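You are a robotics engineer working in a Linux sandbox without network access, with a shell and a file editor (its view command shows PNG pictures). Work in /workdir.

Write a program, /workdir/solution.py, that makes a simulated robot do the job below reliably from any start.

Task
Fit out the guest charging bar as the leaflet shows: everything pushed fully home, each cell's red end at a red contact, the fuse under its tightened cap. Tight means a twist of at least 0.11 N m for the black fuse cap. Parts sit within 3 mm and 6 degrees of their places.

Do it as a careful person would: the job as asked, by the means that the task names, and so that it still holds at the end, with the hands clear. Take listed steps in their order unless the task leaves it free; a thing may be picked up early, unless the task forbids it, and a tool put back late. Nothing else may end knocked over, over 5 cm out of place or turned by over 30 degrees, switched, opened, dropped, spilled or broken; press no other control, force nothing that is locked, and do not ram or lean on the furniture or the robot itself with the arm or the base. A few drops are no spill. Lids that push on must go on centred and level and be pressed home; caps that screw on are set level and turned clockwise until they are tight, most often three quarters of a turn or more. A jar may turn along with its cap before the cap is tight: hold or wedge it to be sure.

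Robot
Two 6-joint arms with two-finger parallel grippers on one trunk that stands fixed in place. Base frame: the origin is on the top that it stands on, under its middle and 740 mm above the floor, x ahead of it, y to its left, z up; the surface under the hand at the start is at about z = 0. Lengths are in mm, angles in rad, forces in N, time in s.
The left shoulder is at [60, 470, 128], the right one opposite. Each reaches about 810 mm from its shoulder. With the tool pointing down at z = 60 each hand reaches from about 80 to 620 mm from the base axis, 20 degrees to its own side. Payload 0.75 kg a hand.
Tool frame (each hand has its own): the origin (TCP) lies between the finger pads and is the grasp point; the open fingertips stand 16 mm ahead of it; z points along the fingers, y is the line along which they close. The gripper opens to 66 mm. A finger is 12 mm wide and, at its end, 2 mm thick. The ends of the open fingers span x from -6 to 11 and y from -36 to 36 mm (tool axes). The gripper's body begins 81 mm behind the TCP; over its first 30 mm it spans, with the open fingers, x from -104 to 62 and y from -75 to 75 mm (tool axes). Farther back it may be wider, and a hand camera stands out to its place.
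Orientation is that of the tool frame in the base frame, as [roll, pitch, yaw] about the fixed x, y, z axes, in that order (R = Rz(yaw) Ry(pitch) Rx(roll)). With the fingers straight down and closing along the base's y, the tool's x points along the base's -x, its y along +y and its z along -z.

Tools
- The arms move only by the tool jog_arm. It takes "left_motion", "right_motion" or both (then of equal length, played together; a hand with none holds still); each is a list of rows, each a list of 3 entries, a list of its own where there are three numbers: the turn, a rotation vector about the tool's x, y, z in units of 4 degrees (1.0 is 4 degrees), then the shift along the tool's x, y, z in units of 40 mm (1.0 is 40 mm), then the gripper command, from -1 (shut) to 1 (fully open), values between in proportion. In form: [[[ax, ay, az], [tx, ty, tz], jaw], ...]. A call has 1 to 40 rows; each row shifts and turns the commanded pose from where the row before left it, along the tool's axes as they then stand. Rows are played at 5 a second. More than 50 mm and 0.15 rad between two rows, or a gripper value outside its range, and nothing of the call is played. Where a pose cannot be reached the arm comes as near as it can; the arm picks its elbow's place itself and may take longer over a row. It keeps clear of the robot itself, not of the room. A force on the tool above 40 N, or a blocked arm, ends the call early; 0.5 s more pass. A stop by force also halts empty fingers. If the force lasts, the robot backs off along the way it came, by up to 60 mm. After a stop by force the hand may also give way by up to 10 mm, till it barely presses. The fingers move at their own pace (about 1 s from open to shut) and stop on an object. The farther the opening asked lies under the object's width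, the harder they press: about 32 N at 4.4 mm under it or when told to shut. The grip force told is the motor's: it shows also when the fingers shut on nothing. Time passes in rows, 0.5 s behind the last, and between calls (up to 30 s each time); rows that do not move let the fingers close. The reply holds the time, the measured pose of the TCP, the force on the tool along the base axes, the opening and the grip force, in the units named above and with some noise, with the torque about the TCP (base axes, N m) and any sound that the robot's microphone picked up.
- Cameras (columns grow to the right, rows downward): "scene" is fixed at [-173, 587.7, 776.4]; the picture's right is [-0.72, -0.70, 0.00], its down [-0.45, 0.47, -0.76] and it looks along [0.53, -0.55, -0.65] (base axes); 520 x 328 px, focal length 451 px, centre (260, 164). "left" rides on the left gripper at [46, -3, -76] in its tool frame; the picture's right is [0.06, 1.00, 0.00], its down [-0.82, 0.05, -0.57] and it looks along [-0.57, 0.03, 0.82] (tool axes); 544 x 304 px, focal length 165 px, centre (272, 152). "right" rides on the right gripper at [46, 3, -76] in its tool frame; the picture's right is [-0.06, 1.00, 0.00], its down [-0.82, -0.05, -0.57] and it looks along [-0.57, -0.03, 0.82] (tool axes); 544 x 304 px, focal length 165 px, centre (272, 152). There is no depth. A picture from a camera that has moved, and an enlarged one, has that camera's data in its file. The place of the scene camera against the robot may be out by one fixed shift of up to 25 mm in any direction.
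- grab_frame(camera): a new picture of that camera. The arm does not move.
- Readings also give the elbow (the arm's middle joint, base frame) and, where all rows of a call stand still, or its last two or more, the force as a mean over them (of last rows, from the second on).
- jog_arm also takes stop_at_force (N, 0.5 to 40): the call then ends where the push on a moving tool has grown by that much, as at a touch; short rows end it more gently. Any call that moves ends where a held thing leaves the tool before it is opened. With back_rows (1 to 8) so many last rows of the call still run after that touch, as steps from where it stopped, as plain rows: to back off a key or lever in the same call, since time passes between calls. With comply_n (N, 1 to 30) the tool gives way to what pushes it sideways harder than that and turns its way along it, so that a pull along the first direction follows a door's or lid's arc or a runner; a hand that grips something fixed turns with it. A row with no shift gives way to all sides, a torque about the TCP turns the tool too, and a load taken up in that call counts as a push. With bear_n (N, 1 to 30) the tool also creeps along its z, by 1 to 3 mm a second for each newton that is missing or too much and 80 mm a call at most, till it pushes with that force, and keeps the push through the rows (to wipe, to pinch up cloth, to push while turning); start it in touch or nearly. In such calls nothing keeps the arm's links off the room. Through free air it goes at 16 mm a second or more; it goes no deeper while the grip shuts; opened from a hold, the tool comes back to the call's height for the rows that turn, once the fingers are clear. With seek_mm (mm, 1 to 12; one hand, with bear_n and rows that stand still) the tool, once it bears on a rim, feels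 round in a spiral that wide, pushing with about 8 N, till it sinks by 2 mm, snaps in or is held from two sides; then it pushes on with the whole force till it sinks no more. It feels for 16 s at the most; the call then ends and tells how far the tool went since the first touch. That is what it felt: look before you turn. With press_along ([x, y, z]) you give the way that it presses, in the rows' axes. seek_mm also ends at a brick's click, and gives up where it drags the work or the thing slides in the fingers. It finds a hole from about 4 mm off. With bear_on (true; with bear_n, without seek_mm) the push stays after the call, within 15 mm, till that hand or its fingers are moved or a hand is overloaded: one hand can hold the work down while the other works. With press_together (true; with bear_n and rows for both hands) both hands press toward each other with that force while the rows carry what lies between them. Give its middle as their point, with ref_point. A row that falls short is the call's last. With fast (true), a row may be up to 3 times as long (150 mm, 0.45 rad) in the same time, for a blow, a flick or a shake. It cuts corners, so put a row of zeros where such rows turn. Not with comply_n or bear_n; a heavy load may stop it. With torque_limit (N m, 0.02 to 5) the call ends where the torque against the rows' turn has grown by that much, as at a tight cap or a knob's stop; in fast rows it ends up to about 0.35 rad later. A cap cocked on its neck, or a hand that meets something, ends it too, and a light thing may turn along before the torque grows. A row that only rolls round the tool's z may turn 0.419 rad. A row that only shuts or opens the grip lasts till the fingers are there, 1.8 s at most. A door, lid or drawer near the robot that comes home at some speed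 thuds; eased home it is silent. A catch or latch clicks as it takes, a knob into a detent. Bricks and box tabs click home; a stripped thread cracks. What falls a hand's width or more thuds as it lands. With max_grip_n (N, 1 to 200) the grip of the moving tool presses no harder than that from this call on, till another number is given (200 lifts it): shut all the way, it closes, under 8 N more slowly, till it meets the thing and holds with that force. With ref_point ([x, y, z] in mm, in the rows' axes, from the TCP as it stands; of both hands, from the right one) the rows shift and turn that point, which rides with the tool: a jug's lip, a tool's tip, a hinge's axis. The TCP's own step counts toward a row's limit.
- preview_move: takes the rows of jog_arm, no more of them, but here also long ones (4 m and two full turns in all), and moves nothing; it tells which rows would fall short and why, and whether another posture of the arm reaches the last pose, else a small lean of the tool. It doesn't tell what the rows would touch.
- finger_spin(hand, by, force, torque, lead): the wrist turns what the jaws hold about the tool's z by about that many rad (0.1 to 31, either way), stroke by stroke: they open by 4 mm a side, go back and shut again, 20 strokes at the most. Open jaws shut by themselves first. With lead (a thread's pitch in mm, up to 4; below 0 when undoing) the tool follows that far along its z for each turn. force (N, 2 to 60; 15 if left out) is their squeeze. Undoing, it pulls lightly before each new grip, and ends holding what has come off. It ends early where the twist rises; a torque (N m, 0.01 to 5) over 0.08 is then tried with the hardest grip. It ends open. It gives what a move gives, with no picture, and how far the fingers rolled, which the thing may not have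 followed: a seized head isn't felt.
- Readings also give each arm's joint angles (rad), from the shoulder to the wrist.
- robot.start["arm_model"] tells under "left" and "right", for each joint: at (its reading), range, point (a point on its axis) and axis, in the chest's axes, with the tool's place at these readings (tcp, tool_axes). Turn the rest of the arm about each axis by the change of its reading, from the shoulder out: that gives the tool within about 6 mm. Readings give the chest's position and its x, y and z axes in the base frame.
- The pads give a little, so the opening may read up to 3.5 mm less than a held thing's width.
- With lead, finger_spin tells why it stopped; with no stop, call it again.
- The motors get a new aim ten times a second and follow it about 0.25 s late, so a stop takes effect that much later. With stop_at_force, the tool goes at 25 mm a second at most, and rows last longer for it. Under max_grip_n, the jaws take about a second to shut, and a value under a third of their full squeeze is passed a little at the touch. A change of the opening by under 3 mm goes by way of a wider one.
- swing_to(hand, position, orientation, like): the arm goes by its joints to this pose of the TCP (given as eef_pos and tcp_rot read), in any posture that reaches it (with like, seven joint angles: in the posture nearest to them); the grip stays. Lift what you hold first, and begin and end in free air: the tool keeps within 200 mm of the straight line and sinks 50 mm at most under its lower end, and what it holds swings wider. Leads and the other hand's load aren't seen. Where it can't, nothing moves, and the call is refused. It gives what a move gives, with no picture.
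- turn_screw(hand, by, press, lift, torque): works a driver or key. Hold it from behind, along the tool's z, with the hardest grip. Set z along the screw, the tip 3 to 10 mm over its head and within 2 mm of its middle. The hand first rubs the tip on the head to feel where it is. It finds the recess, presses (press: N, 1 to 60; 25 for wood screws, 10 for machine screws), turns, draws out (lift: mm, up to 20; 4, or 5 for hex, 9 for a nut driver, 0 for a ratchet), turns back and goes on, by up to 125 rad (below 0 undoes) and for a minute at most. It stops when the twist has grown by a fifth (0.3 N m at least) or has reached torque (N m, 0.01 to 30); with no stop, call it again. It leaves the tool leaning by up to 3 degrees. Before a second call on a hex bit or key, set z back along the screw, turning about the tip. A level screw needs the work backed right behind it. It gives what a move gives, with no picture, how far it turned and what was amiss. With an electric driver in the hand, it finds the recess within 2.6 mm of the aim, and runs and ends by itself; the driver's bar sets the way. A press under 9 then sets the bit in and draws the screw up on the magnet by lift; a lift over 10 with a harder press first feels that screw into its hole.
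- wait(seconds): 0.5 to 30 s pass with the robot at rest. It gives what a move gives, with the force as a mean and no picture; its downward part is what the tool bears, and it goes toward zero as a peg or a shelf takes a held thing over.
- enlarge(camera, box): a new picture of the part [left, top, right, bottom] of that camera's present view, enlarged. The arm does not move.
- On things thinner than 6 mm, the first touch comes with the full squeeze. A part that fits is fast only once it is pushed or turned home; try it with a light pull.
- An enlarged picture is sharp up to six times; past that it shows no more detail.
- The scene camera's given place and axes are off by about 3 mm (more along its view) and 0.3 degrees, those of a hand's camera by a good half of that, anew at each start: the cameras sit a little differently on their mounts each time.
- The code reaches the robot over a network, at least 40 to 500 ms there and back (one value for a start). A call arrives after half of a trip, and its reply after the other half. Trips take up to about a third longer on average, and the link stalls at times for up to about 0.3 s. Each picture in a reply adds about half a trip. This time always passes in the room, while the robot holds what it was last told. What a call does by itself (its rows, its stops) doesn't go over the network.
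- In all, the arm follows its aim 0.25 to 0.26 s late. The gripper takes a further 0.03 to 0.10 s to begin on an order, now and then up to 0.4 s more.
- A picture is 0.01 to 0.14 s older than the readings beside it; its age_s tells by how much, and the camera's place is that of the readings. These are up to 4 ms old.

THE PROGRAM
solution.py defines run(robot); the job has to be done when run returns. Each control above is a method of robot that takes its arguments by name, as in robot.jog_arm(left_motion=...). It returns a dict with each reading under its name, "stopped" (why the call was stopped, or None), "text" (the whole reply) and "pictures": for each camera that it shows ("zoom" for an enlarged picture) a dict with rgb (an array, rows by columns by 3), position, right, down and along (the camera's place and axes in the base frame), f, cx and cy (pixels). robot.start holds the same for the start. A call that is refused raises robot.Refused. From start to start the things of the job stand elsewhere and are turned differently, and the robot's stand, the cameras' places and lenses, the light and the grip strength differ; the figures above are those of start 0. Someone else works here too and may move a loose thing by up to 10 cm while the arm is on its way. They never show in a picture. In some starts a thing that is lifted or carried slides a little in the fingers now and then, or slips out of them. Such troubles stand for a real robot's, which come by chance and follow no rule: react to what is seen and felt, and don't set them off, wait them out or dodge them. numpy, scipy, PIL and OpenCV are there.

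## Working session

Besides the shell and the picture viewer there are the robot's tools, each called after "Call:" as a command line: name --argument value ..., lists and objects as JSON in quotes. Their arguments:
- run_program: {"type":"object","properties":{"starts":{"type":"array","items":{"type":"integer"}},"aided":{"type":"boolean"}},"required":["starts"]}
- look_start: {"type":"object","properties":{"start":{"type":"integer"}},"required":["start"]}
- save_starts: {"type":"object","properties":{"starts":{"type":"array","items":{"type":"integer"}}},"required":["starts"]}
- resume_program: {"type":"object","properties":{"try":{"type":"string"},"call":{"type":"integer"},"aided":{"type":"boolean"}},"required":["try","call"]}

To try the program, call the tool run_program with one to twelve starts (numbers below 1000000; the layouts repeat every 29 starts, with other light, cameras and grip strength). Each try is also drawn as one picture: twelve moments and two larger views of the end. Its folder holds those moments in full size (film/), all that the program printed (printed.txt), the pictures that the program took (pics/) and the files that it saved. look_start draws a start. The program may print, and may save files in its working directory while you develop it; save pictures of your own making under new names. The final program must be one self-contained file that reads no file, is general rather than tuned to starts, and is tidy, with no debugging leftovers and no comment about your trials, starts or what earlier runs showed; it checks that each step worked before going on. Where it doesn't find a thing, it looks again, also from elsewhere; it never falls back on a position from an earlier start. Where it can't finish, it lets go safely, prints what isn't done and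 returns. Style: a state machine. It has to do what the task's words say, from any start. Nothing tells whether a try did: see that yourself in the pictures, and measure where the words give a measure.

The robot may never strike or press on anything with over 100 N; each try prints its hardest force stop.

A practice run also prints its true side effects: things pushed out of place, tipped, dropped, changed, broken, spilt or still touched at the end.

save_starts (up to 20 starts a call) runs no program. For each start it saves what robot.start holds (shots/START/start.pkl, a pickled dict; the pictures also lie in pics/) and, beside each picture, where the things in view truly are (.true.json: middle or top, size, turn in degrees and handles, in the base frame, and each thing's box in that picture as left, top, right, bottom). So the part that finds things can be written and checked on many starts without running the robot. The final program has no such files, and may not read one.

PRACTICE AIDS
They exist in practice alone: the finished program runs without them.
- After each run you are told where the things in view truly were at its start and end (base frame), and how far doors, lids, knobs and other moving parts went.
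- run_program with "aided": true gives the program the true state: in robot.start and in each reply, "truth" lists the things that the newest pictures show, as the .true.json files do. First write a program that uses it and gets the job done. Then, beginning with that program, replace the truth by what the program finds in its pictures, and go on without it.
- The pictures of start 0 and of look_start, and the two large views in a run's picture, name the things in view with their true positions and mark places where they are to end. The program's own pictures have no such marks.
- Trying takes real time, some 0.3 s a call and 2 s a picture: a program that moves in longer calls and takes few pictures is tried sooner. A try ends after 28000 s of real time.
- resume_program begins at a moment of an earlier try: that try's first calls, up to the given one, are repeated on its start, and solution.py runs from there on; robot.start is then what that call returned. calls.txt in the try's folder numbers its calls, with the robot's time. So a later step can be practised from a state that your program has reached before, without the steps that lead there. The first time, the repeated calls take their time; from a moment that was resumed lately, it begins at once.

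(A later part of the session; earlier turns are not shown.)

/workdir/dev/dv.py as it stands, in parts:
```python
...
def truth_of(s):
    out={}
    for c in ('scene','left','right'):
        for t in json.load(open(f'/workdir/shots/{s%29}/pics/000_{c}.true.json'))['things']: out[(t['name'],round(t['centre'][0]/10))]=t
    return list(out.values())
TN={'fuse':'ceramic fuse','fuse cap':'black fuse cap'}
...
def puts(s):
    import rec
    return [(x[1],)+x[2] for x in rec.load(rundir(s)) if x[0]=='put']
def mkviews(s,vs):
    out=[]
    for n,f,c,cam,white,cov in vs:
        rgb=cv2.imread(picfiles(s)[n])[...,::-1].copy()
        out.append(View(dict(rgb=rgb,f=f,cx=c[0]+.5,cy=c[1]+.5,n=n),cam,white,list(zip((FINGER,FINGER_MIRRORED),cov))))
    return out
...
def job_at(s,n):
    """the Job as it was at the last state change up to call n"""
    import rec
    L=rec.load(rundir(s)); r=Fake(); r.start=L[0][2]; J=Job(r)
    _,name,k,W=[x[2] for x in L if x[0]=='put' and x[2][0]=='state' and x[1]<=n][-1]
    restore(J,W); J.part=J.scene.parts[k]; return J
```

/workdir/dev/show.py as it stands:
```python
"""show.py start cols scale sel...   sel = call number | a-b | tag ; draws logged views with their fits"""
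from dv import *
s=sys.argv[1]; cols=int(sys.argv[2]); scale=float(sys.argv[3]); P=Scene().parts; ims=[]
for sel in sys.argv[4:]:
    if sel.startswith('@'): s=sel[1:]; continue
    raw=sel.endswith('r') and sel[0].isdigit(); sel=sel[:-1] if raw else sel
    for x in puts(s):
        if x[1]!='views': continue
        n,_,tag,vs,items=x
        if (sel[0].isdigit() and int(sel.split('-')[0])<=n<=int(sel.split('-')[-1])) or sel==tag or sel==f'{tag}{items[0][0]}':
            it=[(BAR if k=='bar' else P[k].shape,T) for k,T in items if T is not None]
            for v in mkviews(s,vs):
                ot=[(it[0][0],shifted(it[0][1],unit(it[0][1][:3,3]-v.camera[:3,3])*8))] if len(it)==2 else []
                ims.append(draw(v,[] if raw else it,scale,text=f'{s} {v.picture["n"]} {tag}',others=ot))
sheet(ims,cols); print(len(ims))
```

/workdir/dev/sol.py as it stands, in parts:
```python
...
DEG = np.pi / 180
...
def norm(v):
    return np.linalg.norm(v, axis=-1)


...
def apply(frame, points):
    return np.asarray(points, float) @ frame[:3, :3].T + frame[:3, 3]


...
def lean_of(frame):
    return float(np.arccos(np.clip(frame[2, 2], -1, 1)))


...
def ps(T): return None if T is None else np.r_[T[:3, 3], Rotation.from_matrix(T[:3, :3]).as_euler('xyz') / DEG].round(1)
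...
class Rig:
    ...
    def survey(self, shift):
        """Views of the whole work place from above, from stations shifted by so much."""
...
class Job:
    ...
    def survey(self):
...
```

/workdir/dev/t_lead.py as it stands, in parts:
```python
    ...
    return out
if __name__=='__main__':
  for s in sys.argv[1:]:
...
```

View /tmp/m.jpg

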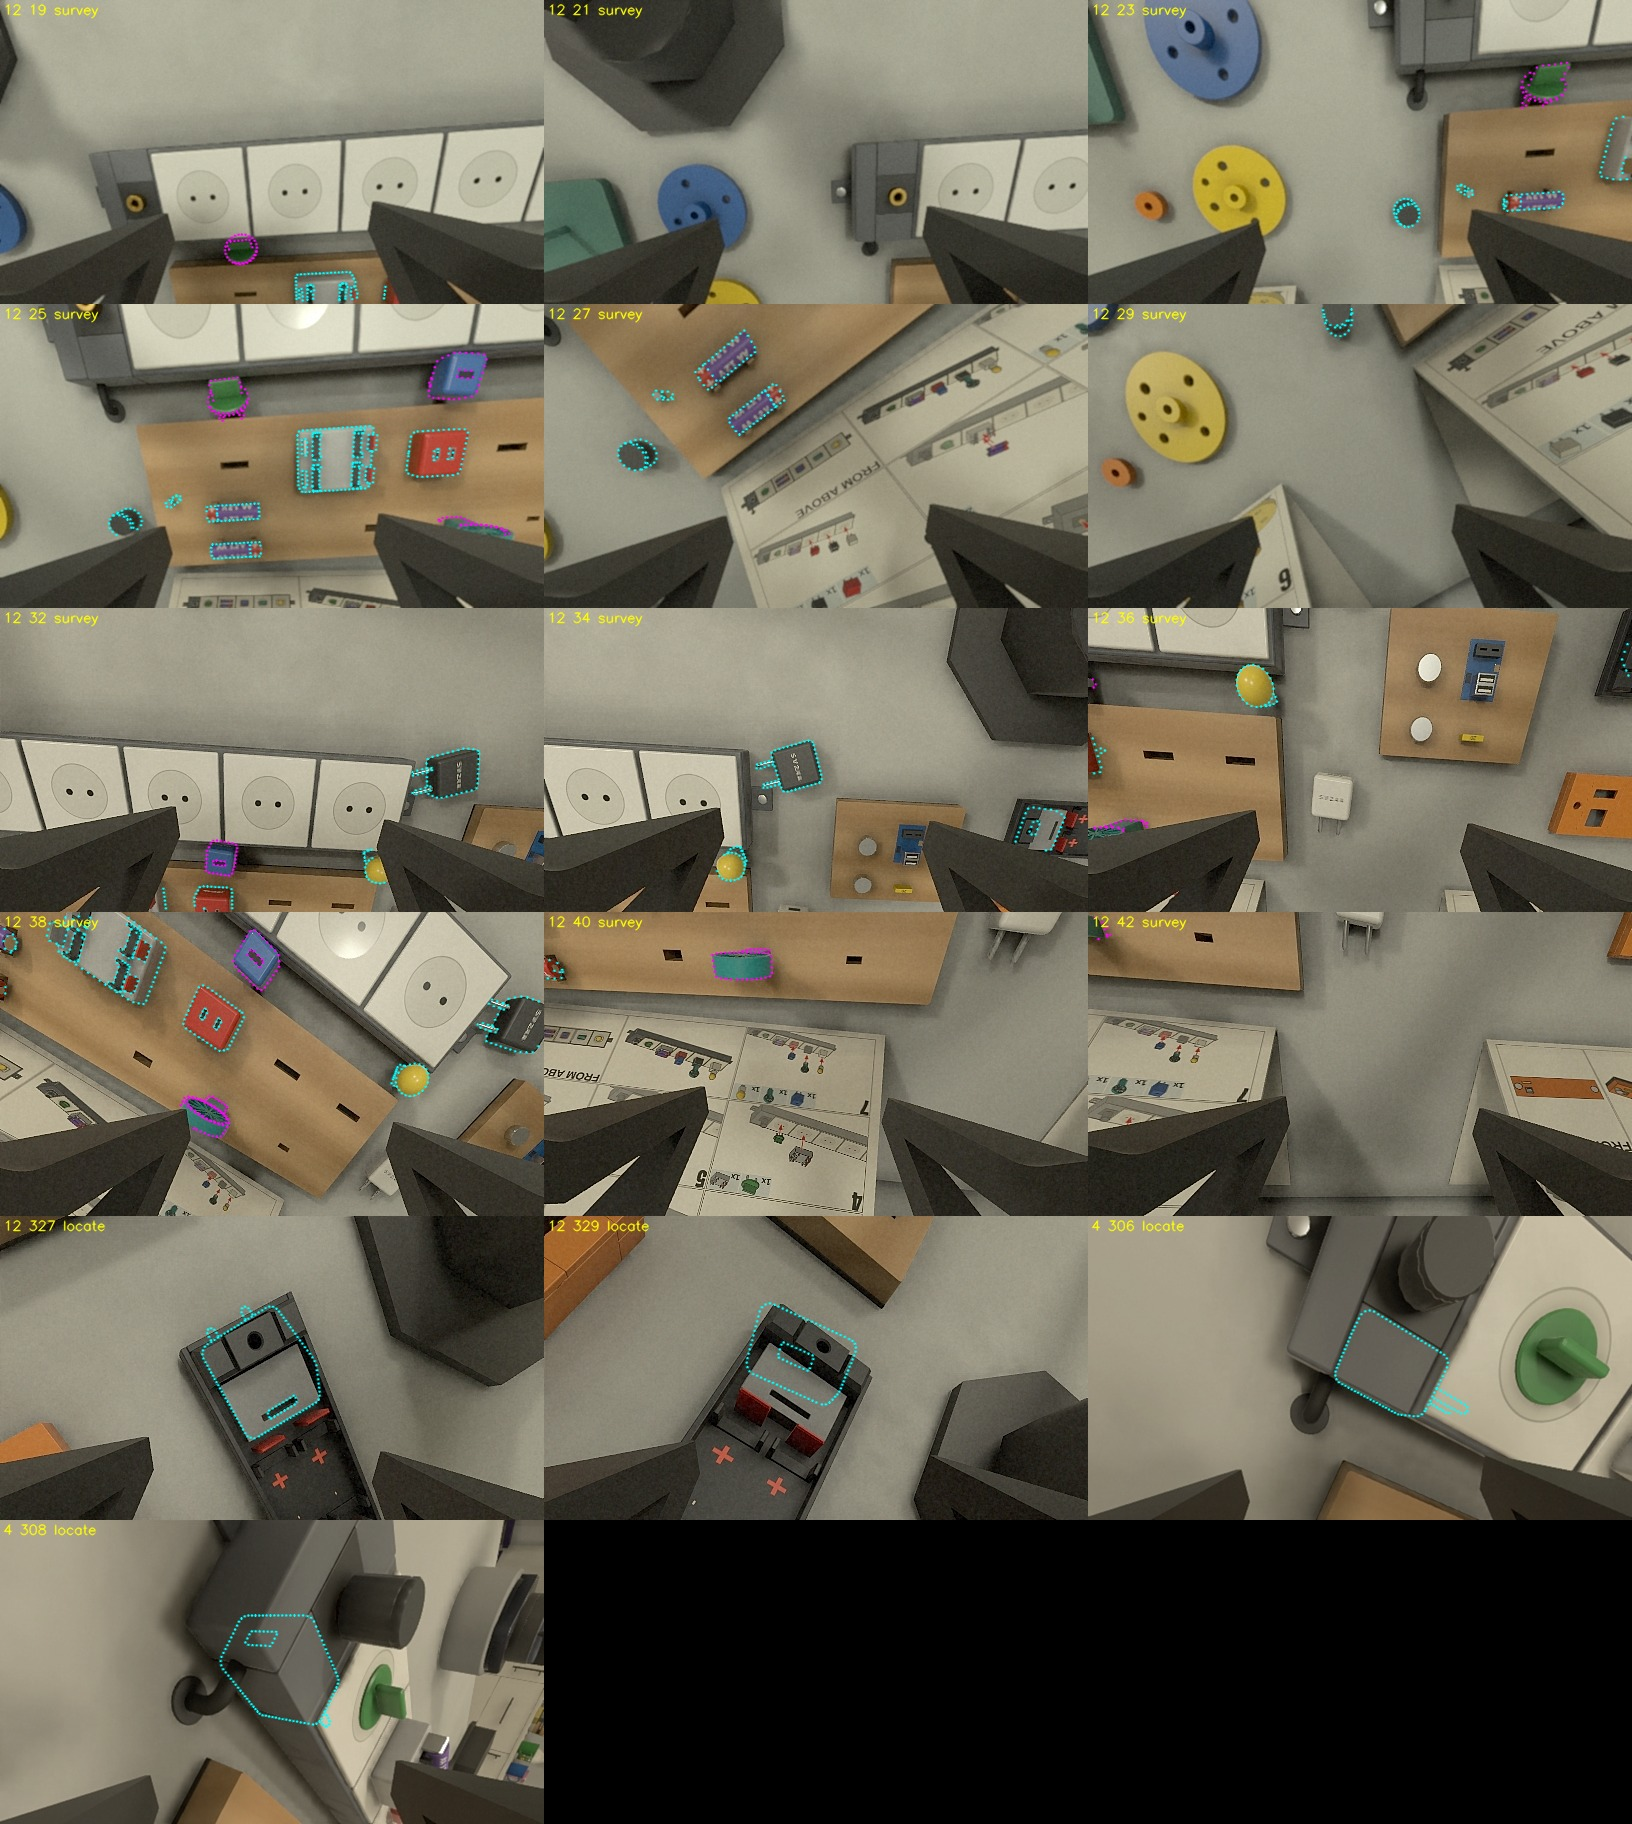

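```bash
cd /workdir/dev; cat > t_find.py <<'E'
"""t_find.py [-v part] runs... : redo the first survey's finding offline"""
from dv import *
import sol
def survey_views(s,k=0):
    x=[x for x in puts(s) if x[1]=='views' and x[2]=='survey'][k]
    J=job_at(s,x[0]); return J,mkviews(s,x[3])
def num(s): return int(str(s).split('start')[-1])
def verdict(p,frame,s):
    tr=[x for x in truth_of(num(s)) if x['name']==TN.get(p.name,p.name.lower())]
    if frame is None: return 'NONE'
    if not tr: return '?'
    c=apply(frame,p.shape.centre); x=min(tr,key=lambda x:norm(c-x['centre'])); e=norm(c-x['centre']); dt=0 if 'cell' in p.name else lean_of(frame)/DEG-x['tilt']
    return f'BAD({e:.0f},t{dt:.0f})' if e>8 or abs(dt)>10 else ''
if __name__=='__main__':
  a=sys.argv[1:]; verb=None
  if a[0]=='-v': verb=a[1]; a=a[2:]
  for s in a:
    J,V=survey_views(s); J.rig.survey=lambda shift:V; J.surveys=0; t=time.time(); res={}
    for p in J.scene.parts: p.frame=None
    fp=find_part; sn=search_near
    def fp2(p,*a):
        f=fp(p,*a); res[p]=f; return f
    def sn2(p,v,place,*a):
        f=sn(p,v,place,*a)
        if verb and p.name.startswith(verb): print('  ',v.picture['n'],place,ps(f.frame),f'{f.support:.2f} {f.belief:.2f} {f.length:.0f} ev {f.evidence:.1f}')
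        return f
    sol.find_part=fp2; sol.search_near=sn2; J.survey()
    print(s,f'{time.time()-t:.0f}s',' '.join(f'|{p.name.replace("fuse ","")[:4]} {res[p].support*res[p].belief:.2f}{verdict(p,p.frame,s)}' for p in J.scene.parts),flush=True)
E
python3 t_find.py -v white 12 & python3 t_find.py -v black 4 > /tmp/b.txt; wait; cat /tmp/b.txt; cd ..; grep -h -A1 "== LOCATE" runs/020_start{1,3,6,10,7,9}/log.txt runs/017*/log.txt | grep -v "^--" | paste - - | sed -E 's/.*LOCATE (.*) cpu.*\] \[(.*)\] ([0-9.]+) moved.*/\1: \2/' | sort | awk -F: '{split($2,a," "); m=0; for(i in a) if(a[i]>m) m=a[i]; s[$1]=s[$1]" "m} END{for(k in s) print k":"s[k]}'
```

```text
   36 [377.16 239.42  28.  ] [401.5  236.43   3.21  90.    -0.   -95.12] 0.72 0.38 190 ev 1.7
   42 [647.55 183.27  28.  ] [657.05 191.92  20.1   42.22 -41.66   1.66] 0.37 1.00 241 ev 3.4
   29 [ 511.24 -229.22   28.  ] [ 506.35 -211.89   25.09   31.44    3.39   85.37] 0.00 1.00 0 ev -0.0
   29 [ 644.34 -341.48   28.  ] [ 641.32 -332.24   22.32   37.65   45.67   47.87] 0.23 0.99 187 ev 1.0
   34 [240.39 242.89  28.  ] [231.11 229.14  28.57  40.23  -2.18 -77.33] 0.00 1.00 0 ev -0.0
   29 [ 604.21 -256.16   28.  ] [ 609.61 -249.07   26.46   51.46   68.89  166.23] 0.00 1.00 0 ev -0.0
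   38 [212.55 278.24  28.  ] [ 210.62  285.89   25.05 -136.67  -76.35 -127.89] 0.19 1.00 298 ev 0.8
   21 [ 187.55 -395.82   28.  ] [ 184.24 -398.71   20.42   59.46   17.37   38.32] 0.00 1.00 0 ev -0.0
   38 [301.73 101.46  28.  ] [302.88 103.12  30.11 -17.75   3.76  90.72] 0.31 1.00 637 ev 4.1
   42 [470.6  138.75  28.  ] [ 474.26  132.18   27.74 -106.84  -90.   -174.51] 0.23 1.00 514 ev 1.9
   34 [250.65 500.38  28.  ] [247.07 506.85  15.68 -52.04   9.98 172.25] 0.47 1.00 184 ev 4.3
   42 [651.79 288.88  28.  ] [669.36 296.97  13.86 -53.43 -36.42 128.34] 0.27 1.00 216 ev 1.7
12 34s |fuse 0.49 |cap 0.64BAD(8,t0) |gree 0.55 |silv 0.71 |purp 0.43 |purp 0.37 |red  0.64 |blac 0.80 |whit 0.47BAD(299,t-37) |blue 0.69 |teal 0.61 |yell 0.77
   21 [ 305.24 -369.05   28.  ] [ 316.28 -371.81   22.02    6.92   26.99  157.91] 0.00 1.00 0 ev -0.0
   32 [351.13  76.95  28.  ] [371.23  77.17  37.58  90.82  -5.67 -89.76] 0.31 1.00 526 ev 3.7
   34 [218.37 465.23  28.  ] [ 222.54  470.03   21.87   -0.      0.   -178.95] 0.40 1.00 229 ev 3.8
   29 [ 503.87 -233.02   28.  ] [ 512.29 -236.57   22.81  105.67  -35.77  -23.68] 0.00 1.00 0 ev -0.0
   23 [ 285.32 -294.77   28.  ] [ 265.08 -287.4    23.14   88.79  -64.11 -178.83] 0.49 1.00 239 ev 5.2
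   25 [ 286.48 -277.93   28.  ] [ 237.23 -270.23   23.21  -97.58   -0.03  -89.51] 0.68 1.00 84 ev 4.9
   38 [276.87 -37.07  28.  ] [ 270.48  -14.67   34.86 -171.93   61.63   94.71] 0.43 0.87 124 ev 2.4
   23 [ 299.88 -547.25   28.  ] [ 259.73 -562.35   20.58  163.7    90.    162.79] 0.43 1.00 106 ev 2.9
   38 [454.59  94.26  28.  ] [459.59 112.56  12.43 -88.49 -66.45 179.33] 0.37 0.47 316 ev 0.4
   27 [ 497.23 -102.68   28.  ] [512.66 -75.03  13.59 -21.46 -61.68 101.84] 0.00 0.00 0 ev -0.0
   36 [274.44 189.11  28.  ] [267.73 176.43  28.14  87.78  44.98  81.69] 0.00 1.00 0 ev -0.0
   29 [ 449.41 -265.99   28.  ] [ 444.52 -250.19   57.18  175.12   -2.77  -89.46] 0.18 0.20 338 ev -2.1
4 32s |fuse 0.53 |cap 0.71 |gree 0.60 |silv 0.71 |purp 0.41 |purp 0.46 |red  0.63 |blac 0.49BAD(362,t89) |whit 0.74 |blue 0.72 |teal 0.71 |yell 0.81
white USB charger: 0.66 0.67 0.74 0.74 0.83
red travel adaptor: 0.59 0.59 0.6 0.6 0.67 0.73
blue flat-pin charger: 0.75 0.59 0.75 0.76 0.77
[584 1224s] == LOCATE teal mini fan cpu 105	[588 1229s] located [486.3 113.7 22.6 0.1 -0. -91.4] [(np.float64(0.56), 1.0), (np.float64(0.56), 1.0), (np.float64(0.56), 1.0)] moved [-0.6 2.1 5.3 -0. -0. -0.4]: 0
[166 540s] == LOCATE fuse cap cpu 40	[170 544s] located [ 284.6 -173.5 38.1 0.4 1.4 -149.5] [(np.float64(0.53), 0.81), (np.float64(0.52), 0.78), (np.float64(0.53), 0.81)] moved [ 2.3 0.4 -1.9 0.4 -1.4 0. ]: 0
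[503 1242s] == LOCATE yellow night light cpu 96	[507 1248s] located [ 361.4 283.8 10.2 -0. 0. -125.5] [(np.float64(0.77), 1.0), (np.float64(0.77), 1.0), (np.float64(0.77), 1.0)] moved [ 0.2 -0.6 1.8 0. -0. 6.1]: 0
[378 1029s] == LOCATE black USB charger cpu 82	[382 1036s] located [399.5 132.5 24.7 0. 0. 89. ] [(np.float64(0.73), 1.0), (np.float64(0.73), 1.0), (np.float64(0.73), 1.0)] moved [ 1.5 0. 1.1 -0. 0. -0.5]: 0
[347 974s] == LOCATE red travel adaptor cpu 77	[351 980s] located [393.6 57.9 25.1 -0. 0.1 89. ] [(np.float64(0.62), 1.0), (np.float64(0.62), 1.0), (np.float64(0.62), 1.0)] moved [-3.7 0.2 2. -0.2 1.4 0.1]: 0
[304 761s] == LOCATE purple cell cpu 66	[308 765s] located [ 495.2 -124.5 32.9 90. 54.1 -172.7] [(np.float64(0.61), 1.0), (np.float64(0.6), 1.0), (np.float64(0.61), 1.0)] moved [ 1.6 0.4 -0.4 -0.4 -0.1 0.2]: 0
[230 645s] == LOCATE silver battery charger cpu 48	[234 650s] located [411.7 -10.9 22.3 0.2 -0.1 88.8] [(np.float64(0.69), 1.0), (np.float64(0.69), 1.0), (np.float64(0.69), 1.0)] moved [-1. -0.5 0. 0.1 0.2 0. ]: 0
[147 368s] == LOCATE fuse cap cpu 46	[151 373s] located [ 288.6 -220.3 45.2 -1.6 -0.7 151.6] [(np.float64(0.57), 0.87), (np.float64(0.58), 0.86), (np.float64(0.52), 0.9)] moved [-0.5 0.4 5.1 1.7 -0.1 0. ]: 0
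[74 145s] == LOCATE fuse cap cpu 31	[78 150s] located [ 408. -281.5 -1.6 0. 0. 123.8] [(np.float64(0.55), 1.0), (np.float64(0.57), 1.0), (np.float64(0.56), 1.0)] moved [ 2.3 0. 1.5 -0. -0. 0. ]: 0
[349 835s] == LOCATE purple cell cpu 74	[353 840s] located [ 494.3 -125.3 33.1 90. 20.3 -172.7] [(np.float64(0.62), 1.0), (np.float64(0.62), 1.0), (np.float64(0.62), 1.0)] moved [ 0.3 -0.8 -0.1 -0.6 -0.1 -0.1]: 0
[127 264s] == LOCATE fuse cap cpu 35	[131 268s] located [ 284.4 -174.6 43.8 0. -0. 74.2] [(np.float64(0.48), 0.86), (np.float64(0.49), 0.86), (np.float64(0.49), 0.86)] moved [ 0.5 -0.8 4.4 0. -0. -0. ]: 0
teal mini fan: 0.43 0.46 0.46 0.56 0.61
green blanking plug: 0.43 0.55 0.58 0.62 0.63 0.65 0.65 0.71
[488 1073s] == LOCATE black USB charger cpu 94	[492 1080s] located [ 463.8 352. 11.5 -90. -0. -148.8] [(np.float64(0.77), 1.0), (np.float64(0.77), 1.0), (np.float64(0.77), 1.0)] moved [-2. -0. 0.2 0. 0. -0.2]: 0
[208 697s] == LOCATE fuse cap cpu 53	[212 703s] located [ 288.9 -220.5 40. -0. -0. -161.3] [(np.float64(0.53), 0.83), (np.float64(0.51), 0.83), (np.float64(0.53), 0.83)] moved [ 0.2 -2.1 0. 0. 0. 0. ]: 0
[188 631s] == LOCATE fuse cap cpu 51	[192 636s] located [ 287.7 -219.5 41.7 -0. 0. -138.5] [(np.float64(0.52), 0.72), (np.float64(0.51), 0.71), (np.float64(0.51), 0.73)] moved [-1. -1.1 1.7 0. 0. -0. ]: 0
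silver battery charger: 0.6 0.62 0.64 0.66 0.67 0.68
[88 184s] == LOCATE fuse cap cpu 42	[92 191s] located [ 295.2 -342. 1.8 -0. -0. -140.5] [(np.float64(0.62), 1.0), (np.float64(0.62), 1.0), (np.float64(0.62), 1.0)] moved [ 0.3 -1.2 -1. 0. 0. -0. ]: 0
[517 1123s] == LOCATE white USB charger cpu 97	[521 1130s] located [ 356.2 308.9 13. 90.1 -0. -145. ] [(np.float64(0.66), 1.0), (np.float64(0.66), 1.0), (np.float64(0.66), 1.0)] moved [-0.4 -0.6 1.5 -0.1 -0. 0.5]: 0
[319 786s] == LOCATE purple cell cpu 69	[323 790s] located [ 492.7 -126.3 34.1 90. 9.6 -172.5] [(np.float64(0.65), 0.98), (np.float64(0.65), 0.98), (np.float64(0.65), 0.98)] moved [ 0.1 -0.4 0.9 0.2 0. 0.5]: 0
[146 385s] == LOCATE fuse cap cpu 38	[150 390s] located [ 284.7 -174.3 40. -0. -0. -52.6] [(np.float64(0.52), 0.89), (np.float64(0.53), 0.88), (np.float64(0.52), 0.88)] moved [ 2.4 -0.4 -0. -0. 0. 0. ]: 0
yellow night light: 0.63 0.64 0.64 0.64 0.64 0.64 0.65 0.65 0.65 0.65 0.7 0.7 0.7 0.72
[333 807s] == LOCATE purple cell cpu 72	[337 811s] located [ 492.1 -126.6 33.9 90. 19.9 -172.9] [(np.float64(0.57), 0.98), (np.float64(0.57), 0.99), (np.float64(0.57), 0.98)] moved [-0.1 -1.8 1.5 0.3 0. -0.4]: 0
[229 762s] == LOCATE green blanking plug cpu 56	[233 769s] located [ 508.6 -308.7 18.5 0. 0. 131.6] [(np.float64(0.7), 1.0), (np.float64(0.7), 1.0), (np.float64(0.7), 1.0)] moved [-0.9 -3.3 1.9 -0. 0. -4.8]: 0
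purple cell: 0.44 0.45 0.45 0.46 0.47 0.48 0.49 0.49 0.51 0.51 0.55 0.55 0.62 0.63
[42 75s] == LOCATE fuse cpu 34	[47 115s] located [ 423.2 -187.2 5.1 0. 0. -29.5] [(np.float64(0.53), 1.0), (np.float64(0.54), 1.0), (np.float64(0.48), 1.0)] moved [-0.9 0.4 1.6 0. 0. 0. ]: 0
[42 65s] == LOCATE fuse cpu 29	[46 101s] located [ 441.3 -168. 5.6 -5.5 -1.8 38.6] [(np.float64(0.47), 1.0), (np.float64(0.51), 1.0), (0.0, 1.0)] moved [ 1.3 -2. 3.3 -3.3 -4.8 -0. ]: 0
[409 1078s] == LOCATE white USB charger cpu 85	[413 1084s] located [398.8 207.2 23.7 0. 0. 88.9] [(np.float64(0.85), 1.0), (np.float64(0.85), 1.0), (np.float64(0.85), 1.0)] moved [-0.1 0.2 -0. -0. 0. -0.2]: 0
[377 884s] == LOCATE purple cell cpu 79	[381 887s] located [ 493.8 -126.5 33.4 90. 7.6 -173.1] [(np.float64(0.66), 1.0), (np.float64(0.66), 1.0), (np.float64(0.66), 1.0)] moved [ 0.5 -1.6 0.5 -0.4 -0. 0. ]: 0
[73 159s] == LOCATE fuse cap cpu 37	[77 164s] located [ 323.3 -282.9 1.6 0. 0. 20.4] [(np.float64(0.59), 1.0), (np.float64(0.59), 1.0), (np.float64(0.59), 1.0)] moved [ 0.3 -2.3 -0.7 0. 0. -0. ]: 0
[456 1023s] == LOCATE red travel adaptor cpu 90	[460 1028s] located [414.2 79.6 21.5 0. 0.1 89. ] [(np.float64(0.61), 1.0), (np.float64(0.61), 1.0), (np.float64(0.61), 1.0)] moved [-2.6 0.5 -0.5 -0.4 3.2 0.6]: 0
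[438 1124s] == LOCATE blue flat-pin charger cpu 89	[443 1134s] located [ 418.1 -249.2 15.3 -0. 0. 167.4] [(np.float64(0.78), 1.0), (np.float64(0.79), 1.0), (np.float64(0.79), 1.0)] moved [ 1. -1.9 0.6 -0. 0. -0. ]: 0
[259 820s] == LOCATE silver battery charger cpu 60	[263 826s] located [393.3 -31.4 26.4 0. -0.1 89.1] [(np.float64(0.71), 1.0), (np.float64(0.7), 1.0), (np.float64(0.7), 1.0)] moved [-2.8 0.7 2.8 0.1 0.1 -0.1]: 0
black USB charger: 0.73 0.74 0.74 0.75 0.77 0.77 0.77
[613 1269s] == LOCATE yellow night light cpu 109	[617 1274s] located [349.1 158.7 12.9 -73.9 -75.1 -18.5] [(np.float64(0.74), 1.0), (np.float64(0.74), 1.0), (np.float64(0.74), 1.0)] moved [-0. 0.5 2.1 0.4 0.6 -0.2]: 0
[548 1172s] == LOCATE blue flat-pin charger cpu 101	[552 1179s] located [482.7 30.3 22.6 0. -0. 88.8] [(np.float64(0.74), 1.0), (np.float64(0.74), 1.0), (np.float64(0.74), 1.0)] moved [ 0. -3. 0.8 -0. 0. -0. ]: 0
[319 930s] == LOCATE purple cell cpu 74	[323 935s] located [ 472.4 -128.6 36. 90. 18.9 179.1] [(np.float64(0.55), 0.92), (np.float64(0.55), 0.92), (np.float64(0.54), 0.92)] moved [-0.5 1.5 -1.2 0. -0. -0. ]: 0
[166 459s] == LOCATE fuse cap cpu 49	[170 465s] located [ 289.1 -220.1 41.6 -0. 0. -78.4] [(np.float64(0.5), 0.79), (np.float64(0.51), 0.78), (np.float64(0.51), 0.78)] moved [ 0.5 -1.7 1.6 0. 0. 0. ]: 0
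fuse cap: 0 0.56 0.56 0.58 0.59 0.6 0.61 0.62 0.64
[399 929s] == LOCATE purple cell cpu 83	[403 933s] located [ 171.3 -230.2 7.3 90. 7.5 -60.5] [(np.float64(0.57), 1.0), (np.float64(0.57), 1.0), (np.float64(0.58), 1.0)] moved [ 0.9 -1.2 0.4 -0.1 0.2 -0.4]: 0
[467 1178s] == LOCATE teal mini fan cpu 92	[471 1185s] located [466.5 92.6 22.7 -0. 0. 88.9] [(np.float64(0.52), 1.0), (np.float64(0.53), 1.0), (np.float64(0.52), 1.0)] moved [ 0.3 2.9 2.5 -0. -0. -0.7]: 0
[260 692s] == LOCATE purple cell cpu 58	[264 697s] located [ 489.5 -125.4 33.5 90. 18.5 -172.6] [(np.float64(0.67), 1.0), (np.float64(0.68), 1.0), (np.float64(0.67), 1.0)] moved [-0.6 1.6 -1.3 -0.1 -0. 0.2]: 0
fuse: 0.49 0.5 0.51 0.51 0.56 0.57
[80 171s] == LOCATE fuse cap cpu 40	[84 177s] located [ 313.9 -269.2 34.5 90. -53.9 90.5] [(np.float64(0.09), 0.07), (0.0, 1.0), (np.float64(0.26), 1.0)] moved [-9.5 13.7 32.9 -0.7 90. 0. ]: 0
[363 858s] == LOCATE purple cell cpu 77	[367 862s] located [ 492.5 -125.4 33. 90. 15.7 -173.1] [(np.float64(0.59), 1.0), (np.float64(0.59), 1.0), (np.float64(0.59), 1.0)] moved [ 0.4 -0.4 0.8 0.4 0. -0.4]: 0
[290 741s] == LOCATE purple cell cpu 64	[294 744s] located [ 493.8 -126.5 33.6 90. 8.7 -172.9] [(np.float64(0.66), 1.0), (np.float64(0.66), 1.0), (np.float64(0.67), 1.0)] moved [ 2.4 -1.2 0.7 -0.2 -0. 0.1]: 0
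[288 876s] == LOCATE purple cell cpu 70	[292 882s] located [ 434.7 -129. 36.4 90. 24.5 -0.8] [(np.float64(0.52), 0.9), (np.float64(0.53), 0.89), (np.float64(0.53), 0.89)] moved [-0.6 -1.2 -0.2 -0. 0. 0.1]: 0
[430 979s] == LOCATE purple cell cpu 86	[434 985s] located [ 453.2 -106.2 34.1 90. -51.5 -0.8] [(np.float64(0.56), 0.97), (np.float64(0.55), 0.97), (np.float64(0.56), 0.97)] moved [-2.2 1.4 0.1 -0.1 0. 0.3]: 0
[274 715s] == LOCATE purple cell cpu 61	[278 718s] located [ 490.1 -126.3 32.6 90. 16.6 -173. ] [(np.float64(0.62), 1.0), (np.float64(0.62), 1.0), (np.float64(0.62), 1.0)] moved [-0.3 0.1 -1. 0.7 0.1 -0.2]: 0
[186 581s] == LOCATE green blanking plug cpu 43	[190 588s] located [ 412.7 -102.3 21.1 1.3 0.1 88.5] [(np.float64(0.68), 1.0), (np.float64(0.68), 1.0), (np.float64(0.68), 1.0)] moved [ 1.3 -2.2 2.4 -0. 1.3 -0.1]: 0
```

```bash
cd /workdir; awk '/LOCATE green/{f=1} f' runs/020_start13/log.txt | grep -v "found\|== " | head -34 | cut -c1-170; cd dev; N=$(awk '/LOCATE green/{print substr($1,2); exit}' ../runs/020_start13/log.txt); python3 show.py 13 3 0.9 $N-$((N+36))
```

```text
[135 323s] located [ 575.9 -387.5 19.5 -0. -0. -72.8] [0.64 0.64 0.65] 1.00 moved [-3.9 2.7 3.7 11.9 33.7 14.7]
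[135 323s] leg right w 26 tilt 30.00 tool [ 573.4 -388.2 41.5 -180. 30. -162.8] goal [ 283.7 -254.6 40. 0. 0. -89.5] True
[138 334s] near [ 1.9 -1.7 0.8 -0.2 0.4 1. ] 0.65 0.64 141.22 1.00
[140 336s] near [0.3 0.1 0.1 0. 0.1 0.2] 0.65 0.65 138.04 0.99
[141 338s] miss 18 [ 0.15 -0.35 0.41] [-12.0, -0.7, 1.7]
[143 341s] miss 0 [ 0.23 -0.57 0.8 ] [-10.8, -0.7, 0.2]
[144 343s] opening 34.40 of 26 miss [ 0.6 -0.4 0.91]
[145 344s] SETBACK the fingers did not close on it as planned
[150 354s] located [ 575.6 -390.1 18.6 0. -0. 107.9] [0.72 0.72 0.72] 1.00 moved [-2.5 -1. -1.7 0.2 -0.5 -0.5]
[150 354s] leg right w 26 tilt -30.00 tool [ 568.6 -392.3 37.9 -180. -30. 17.9] goal [ 283.7 -254.6 40. 0. 0. -89.5] True
[153 361s] near [-0.2 2.2 -0.3 0.8 -0.5 -0.7] 0.71 0.74 154.44 0.90
[155 363s] near [-0.1 -0.1 0.7 -0.1 -0.1 -0.1] 0.70 0.66 176.41 0.84
[156 365s] miss 18 [ 0.08 0.18 -0.65] [-11.4, -1.3, 0.5]
[157 367s] miss 0 [ 0.2 -0.16 0.33] [-10.0, -1.0, 2.6]
[158 369s] opening 0.00 of 26 miss [-1.18 -0.35 -0.4 ]
[159 370s] SETBACK the fingers did not close on it as planned
[164 378s] located [ 582.1 -368. 20.7 69.2 -15.4 36.2] [0. 0. 0.] 1.00 moved [ 6.8 20. 1.7 35.6 64.3 -51.7]
[168 387s] searched [0. 0. 0. 0. 0. 0.] 0.00 1.00
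[168 387s] SETBACK it was not where it had been
[193 423s] SETBACK it is not to be seen
[221 505s] SETBACK it is not to be seen
[247 572s] SETBACK it is not to be seen
[275 653s] SETBACK it is not to be seen
[301 718s] located [ 676.5 -358.9 11.9 129.8 0.4 144.3] [0.] 1.00 moved [0. 0. 0. 0. 0. 0.]
[306 752s] searched [0. 0. 0. 0. 0. 0.] 0.00 1.00
[306 752s] SETBACK it was not where it had been
[331 789s] SETBACK it is not to be seen
[359 871s] SETBACK it is not to be seen
11
```

View /tmp/m.jpg

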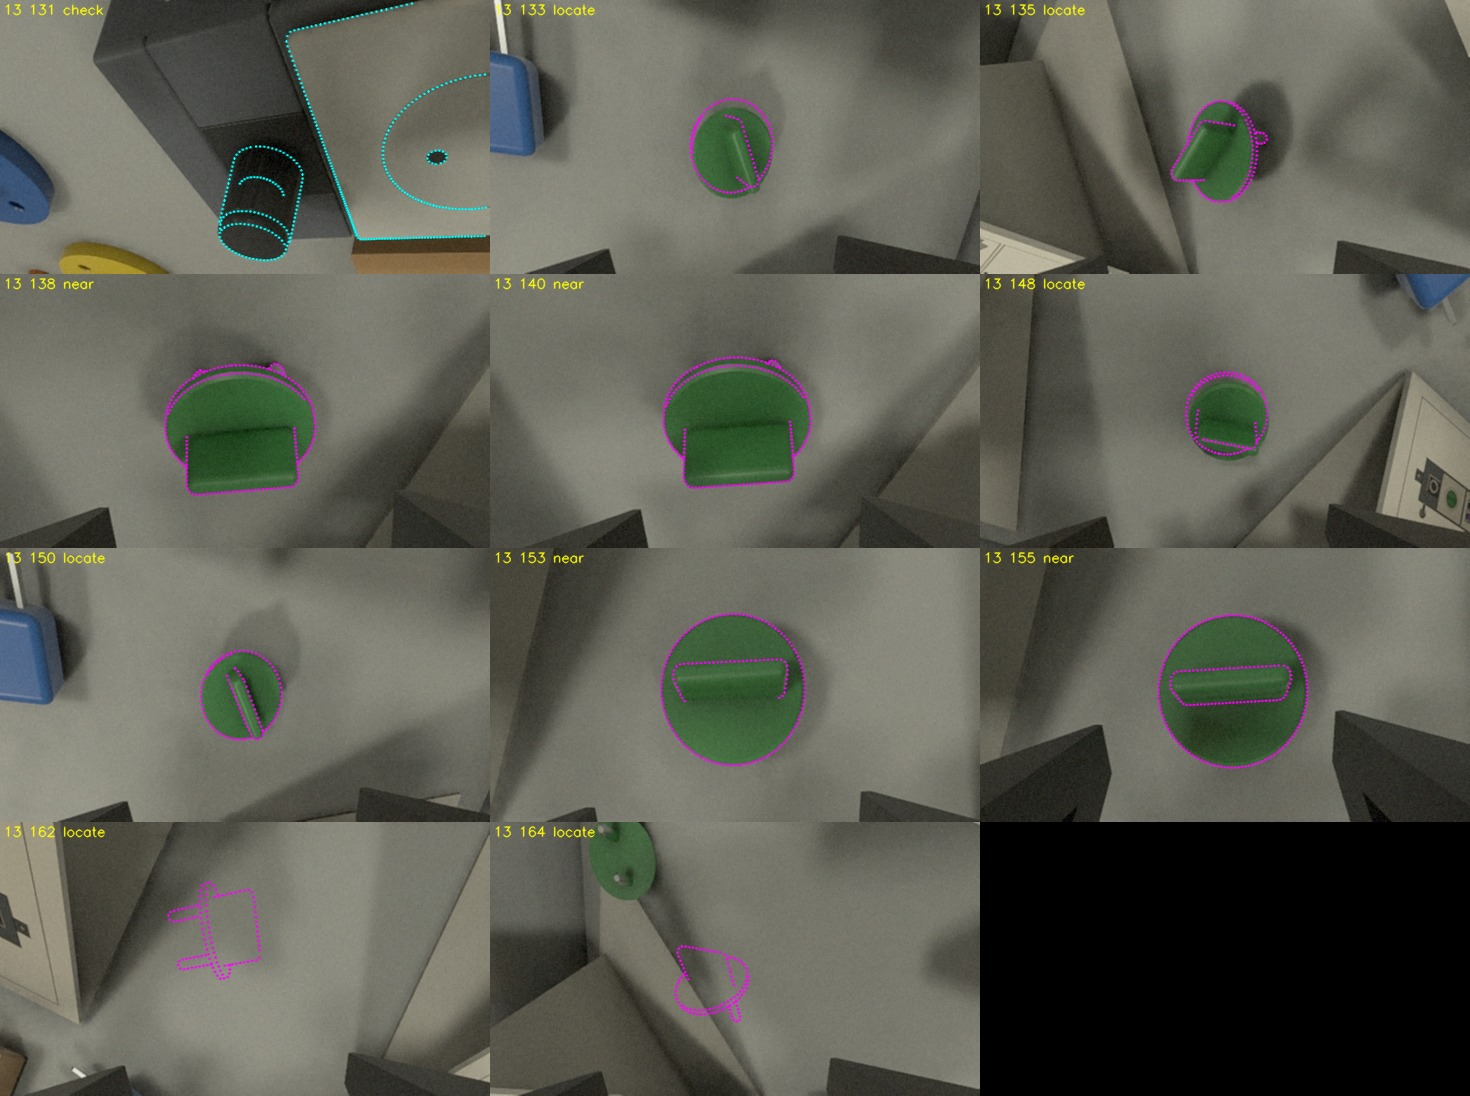

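```bash
cd /workdir; awk '/LOCATE green/{f=1} /LOCATE silver/{f=0} /LOCATE black/{f=1} f' runs/020_start9/log.txt | grep -v "found\|== \|near\|miss \|base" | awk '/peck/{n++; if(n>4) next} /in hand|offset/{if(n>4) next} /SETBACK/{n=0} 1' | head -64 | cut -c1-150
```

```text
[146 366s] located [ 390.5 -340.2 15.7 0. -0. 19.4] [0.57 0.58 0.57] 0.98 moved [2. 1.8 0.9 0. 0. 0.2]
[146 366s] leg right w 5 tilt -0.00 tool [ 393.1 -339.3 37.7 180. 0. -160.6] goal [ 235.3 -206.8 40. 0. 0. 90.4] True
[160 395s] in hand [-0.9 -0. -0.9 0.1 -5.2 0.4] 0.50 99.13
[160 395s] offset [ 2.22 1.18 47.78] [ 4.9 -0.6 -0.7]
[160 395s] room 5.10 leeway 0.68 support 0.50
[162 398s] in hand [ 0. -0. -0.1 0.1 -0.3 0. ] 0.45 103.12
[162 398s] offset [ 2.42 -4.47 27.53] [-0.1 -0.6 -0.3]
[165 404s] peck [0. 0.] [ 0.01 -0.06 21.14] [ 1.46 0.88 18.06] out [1.4, 2.5, 25.5]
[167 407s] peck [-0.25 -0.25] [-0.07 -0.74 20.39] [ 0.96 1.24 18.1 ] out [0.5, 1.6, 22.8]
[169 408s] in hand [-0. 0.1 -0.1 -0.1 -0.6 -0.2] 0.47 100.64
[169 408s] offset [-0.37 -1.04 26.1 ] [0.6 0.3 0.1]
[173 415s] peck [-0.5 -0.5] [ 0.37 -0.43 21.92] [ 0.65 1.34 18.25] out [0.4, -0.8, 22.4]
[176 420s] peck [-0.5 -0.5] [ 0.06 -0.64 21.92] [ 0.93 0.36 18.26] out [1.5, 1.1, 24.4]
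[178 421s] in hand [-0. -0. -0. -0.1 -0.5 0.3] 0.46 100.54
[178 421s] offset [ 0.45 -2.25 25.92] [ 0.4 0.4 -0.3]
[222 487s] SETBACK it does not go in
[225 493s] in hand [ 0.1 0. -0.1 0.1 2.6 -0.5] 0.57 115.51
[233 506s] located [ 121.9 -230.3 17.8 0. 0. -0.7] [0.71 0.71 0.71] 1.00 moved [-0.8 -0.4 -1. 0.2 0.1 -0.6]
[233 506s] leg right w 5 tilt -0.00 tool [ 124.7 -230.4 39.8 180. -0. 179.3] goal [ 235.3 -206.8 40. 0. 0. -89.6] True
[244 528s] in hand [-0.7 0. 2. 0.5 -4.1 0.3] 0.53 104.30
[244 528s] offset [-0.1 0.51 53.11] [-3.2 0.1 0.2]
[244 528s] room 6.25 leeway 0.42 support 0.53
[246 532s] in hand [-0. -0. -0. -0.3 -0.7 0.1] 0.50 102.58
[246 532s] offset [ 1.21 3.75 27.22] [-0.3 0.1 -0.1]
[250 539s] peck [0. 0.] [ 0.06 0.83 21.8 ] [ 1.25 2.56 17.83] out [1.5, 2.8, 19.1]
[254 545s] peck [0. 0.] [ 0.13 0.44 21.79] [ 1.26 1.78 17.02] out [2.1, 2.5, 21.5]
[255 547s] peck [0. 0.] [ 0.13 0.44 21.79] [ 1.87 2.58 16.99] out [0.6, 0.3, 23.9]
[257 548s] in hand [-0.8 -0.1 -0.6 0.4 1.2 0.3] 0.62 98.39
[257 548s] offset [ 1.11 0. 26.03] [ 1.2 0.2 -0.3]
[259 552s] peck [0. 0.] [ 0.32 -0.43 21.13] [ 1.72 2.36 17.54] out [3.1, 1.7, 21.0]
[265 561s] press 8 [-1.21 -1.86 4.51] [-1.5 -0. -0.6] [2.5, 2.8, 10.2]
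[266 563s] press 16 [-1.18 -2.36 0.18] [-1.6 0.1 -0.7] [5.5, 7.3, 15.7]
[267 564s] HEARD snap
[267 564s] press 24 [-1.68 -2.56 -0.41] [-1.6 0.1 -0.8] [7.7, 10.6, 14.6]
[268 566s] press 30 [-1.31 -3.46 -1.52] [-1.8 -0. -1. ] [11.4, 11.7, 17.3]
[269 568s] eased [-1.35 -3.51 -1.72] [-0.1, -2.9, -3.8]
[272 572s] check green blanking plug [-0. -0.8 -2. 2. 0.8 -0.3] 0.75 176.11 0.84 of 4.50
[387 790s] located [ 478.4 222. 11.5 90. -0. -109.3] [0.74 0.74 0.74] 1.00 moved [ 0.6 2.5 1.4 -0. 0. 0.2]
[387 790s] leg left w 38 tilt -90.00 tool [ 460.2 228.4 21.5 -180. -0. 160.7] goal [ 131.3 134.8 13. 90. 0. -120. ] False
[407 829s] located [ 135. 134. 12. 90.1 0. -120.4] [0.77 0.77 0.77] 1.00 moved [ 1.7 -0. 0.1 0. 0.5 0.1]
[407 829s] leg left w 38 tilt -40.00 tool [111. 148.1 20.5 180. 50.1 149.6] goal [233.6 57.2 40. 0. 0. -89.6] True
[419 853s] room 11.74 leeway 0.54 support 0.68
[473 937s] SETBACK it does not go in
[474 939s] SETBACK there is no clear way
[475 941s] SETBACK there is no clear way
[476 944s] SETBACK there is no clear way
[477 946s] SETBACK there is no clear way
[478 948s] SETBACK there is no clear way
[479 951s] SETBACK there is no clear way
[480 953s] SETBACK there is no clear way
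[481 955s] SETBACK there is no clear way
[482 957s] SETBACK there is no clear way
[483 959s] SETBACK there is no clear way
[484 961s] HEARD thud, thud
```

```bash
cd /workdir; awk '/^\[419 /{f=1} /^\[474 /{f=0} f' runs/020_start9/log.txt | grep -v "== \|offset" | head -24 | cut -c1-150; cd dev; python3 show.py 9 3 1 162 169 246 419-421 430
```

```text
[419 853s] in hand [ 4.2 -0.1 -0. -0. 6.3 -0.1] 0.68 173.67
[419 853s] base [0.2 0.5 1.15] total [ 0.2 0.5 1.1 -0.3 -0.1 0.2] 0.86 199.20
[419 853s] room 11.74 leeway 0.54 support 0.68
[421 857s] in hand [-0. -0.1 0. 0.2 0. 0.1] 0.60 193.05
[421 857s] base [ 0.02 -0.09 -0.25] total [ 0.2 0.4 0.9 -0.3 -0.1 0.1] 0.66 151.20
[424 863s] peck [0. 0.] [ 0.32 -0.41 21.29] [ 0.81 -1.49 17.88] out [7.9, -7.0, 18.6]
[428 869s] peck [-0.25 0.25] [-0.48 -0.04 21.18] [ 0.64 -0.76 17.74] out [1.4, -1.9, 10.9]
[430 870s] in hand [-0. -0.2 0.1 0.3 -0. 0.1] 0.58 201.58
[430 870s] base [-0.27 -0.06 -0.01] total [-0.1 0.3 0.9 -0.3 -0. 0.1] 0.67 161.60
[433 876s] peck [-0.5 0.5] [-0.84 0.45 22.44] [-0.55 0.35 17.74] out [-2.2, 3.0, 8.9]
[435 879s] peck [0.25 1. ] [-0.13 0.88 21.46] [ 0.75 0.47 17.76] out [5.3, -5.0, 14.5]
[437 881s] in hand [-0. -0.3 0.1 0.5 -0. 0.3] 0.59 198.48
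[437 881s] base [ 0.15 0.12 -0.02] total [ 0.1 0.5 0.9 -0.4 -0.1 0.1] 0.67 166.40
[439 885s] peck [-1.5 -0.25] [-1.5 0.05 23.37] [-0.81 -1.5 17.67] out [5.2, -3.1, 11.0]
[441 888s] peck [-0.75 1.25] [-1.14 1.48 21.91] [ 1.12 -0.29 17.44] out [5.9, -3.3, 13.5]
[442 890s] peck [-0.75 1.25] [-1.14 1.48 21.91] [ 0.88 -1.09 17.56] out [5.5, -2.2, 16.6]
[444 892s] in hand [ 0. -0.2 0. 0.3 -0. 0.1] 0.60 190.72
[444 892s] base [ 0.03 -0.12 -0.02] total [ 0.1 0.3 0.8 -0.3 -0. 0.1] 0.67 158.40
[448 899s] peck [-1. 1.25] [-0.55 0.69 22.78] [-0.32 -0.51 17.46] out [8.3, -7.7, 18.5]
[449 901s] peck [-1. 1.25] [-0.55 0.69 22.78] [-0.46 -0.94 17.47] out [7.2, -4.1, 19.2]
[451 904s] peck [-0.75 1.5 ] [-0.55 1.16 21.66] [ 0.53 -0.22 17.57] out [8.3, -8.2, 18.5]
[453 906s] in hand [-0. -0.2 0.1 0.3 -0. 0.1] 0.57 201.58
[453 906s] base [ 0.14 0.34 -0.24] total [ 0.3 0.7 0.6 -0.4 -0.1 0.1] 0.67 164.80
[455 910s] peck [-1. 1.75] [-0.83 1.64 20.25] [-0.13 0.66 17.96] out [7.4, -7.0, 18.1]
6
```

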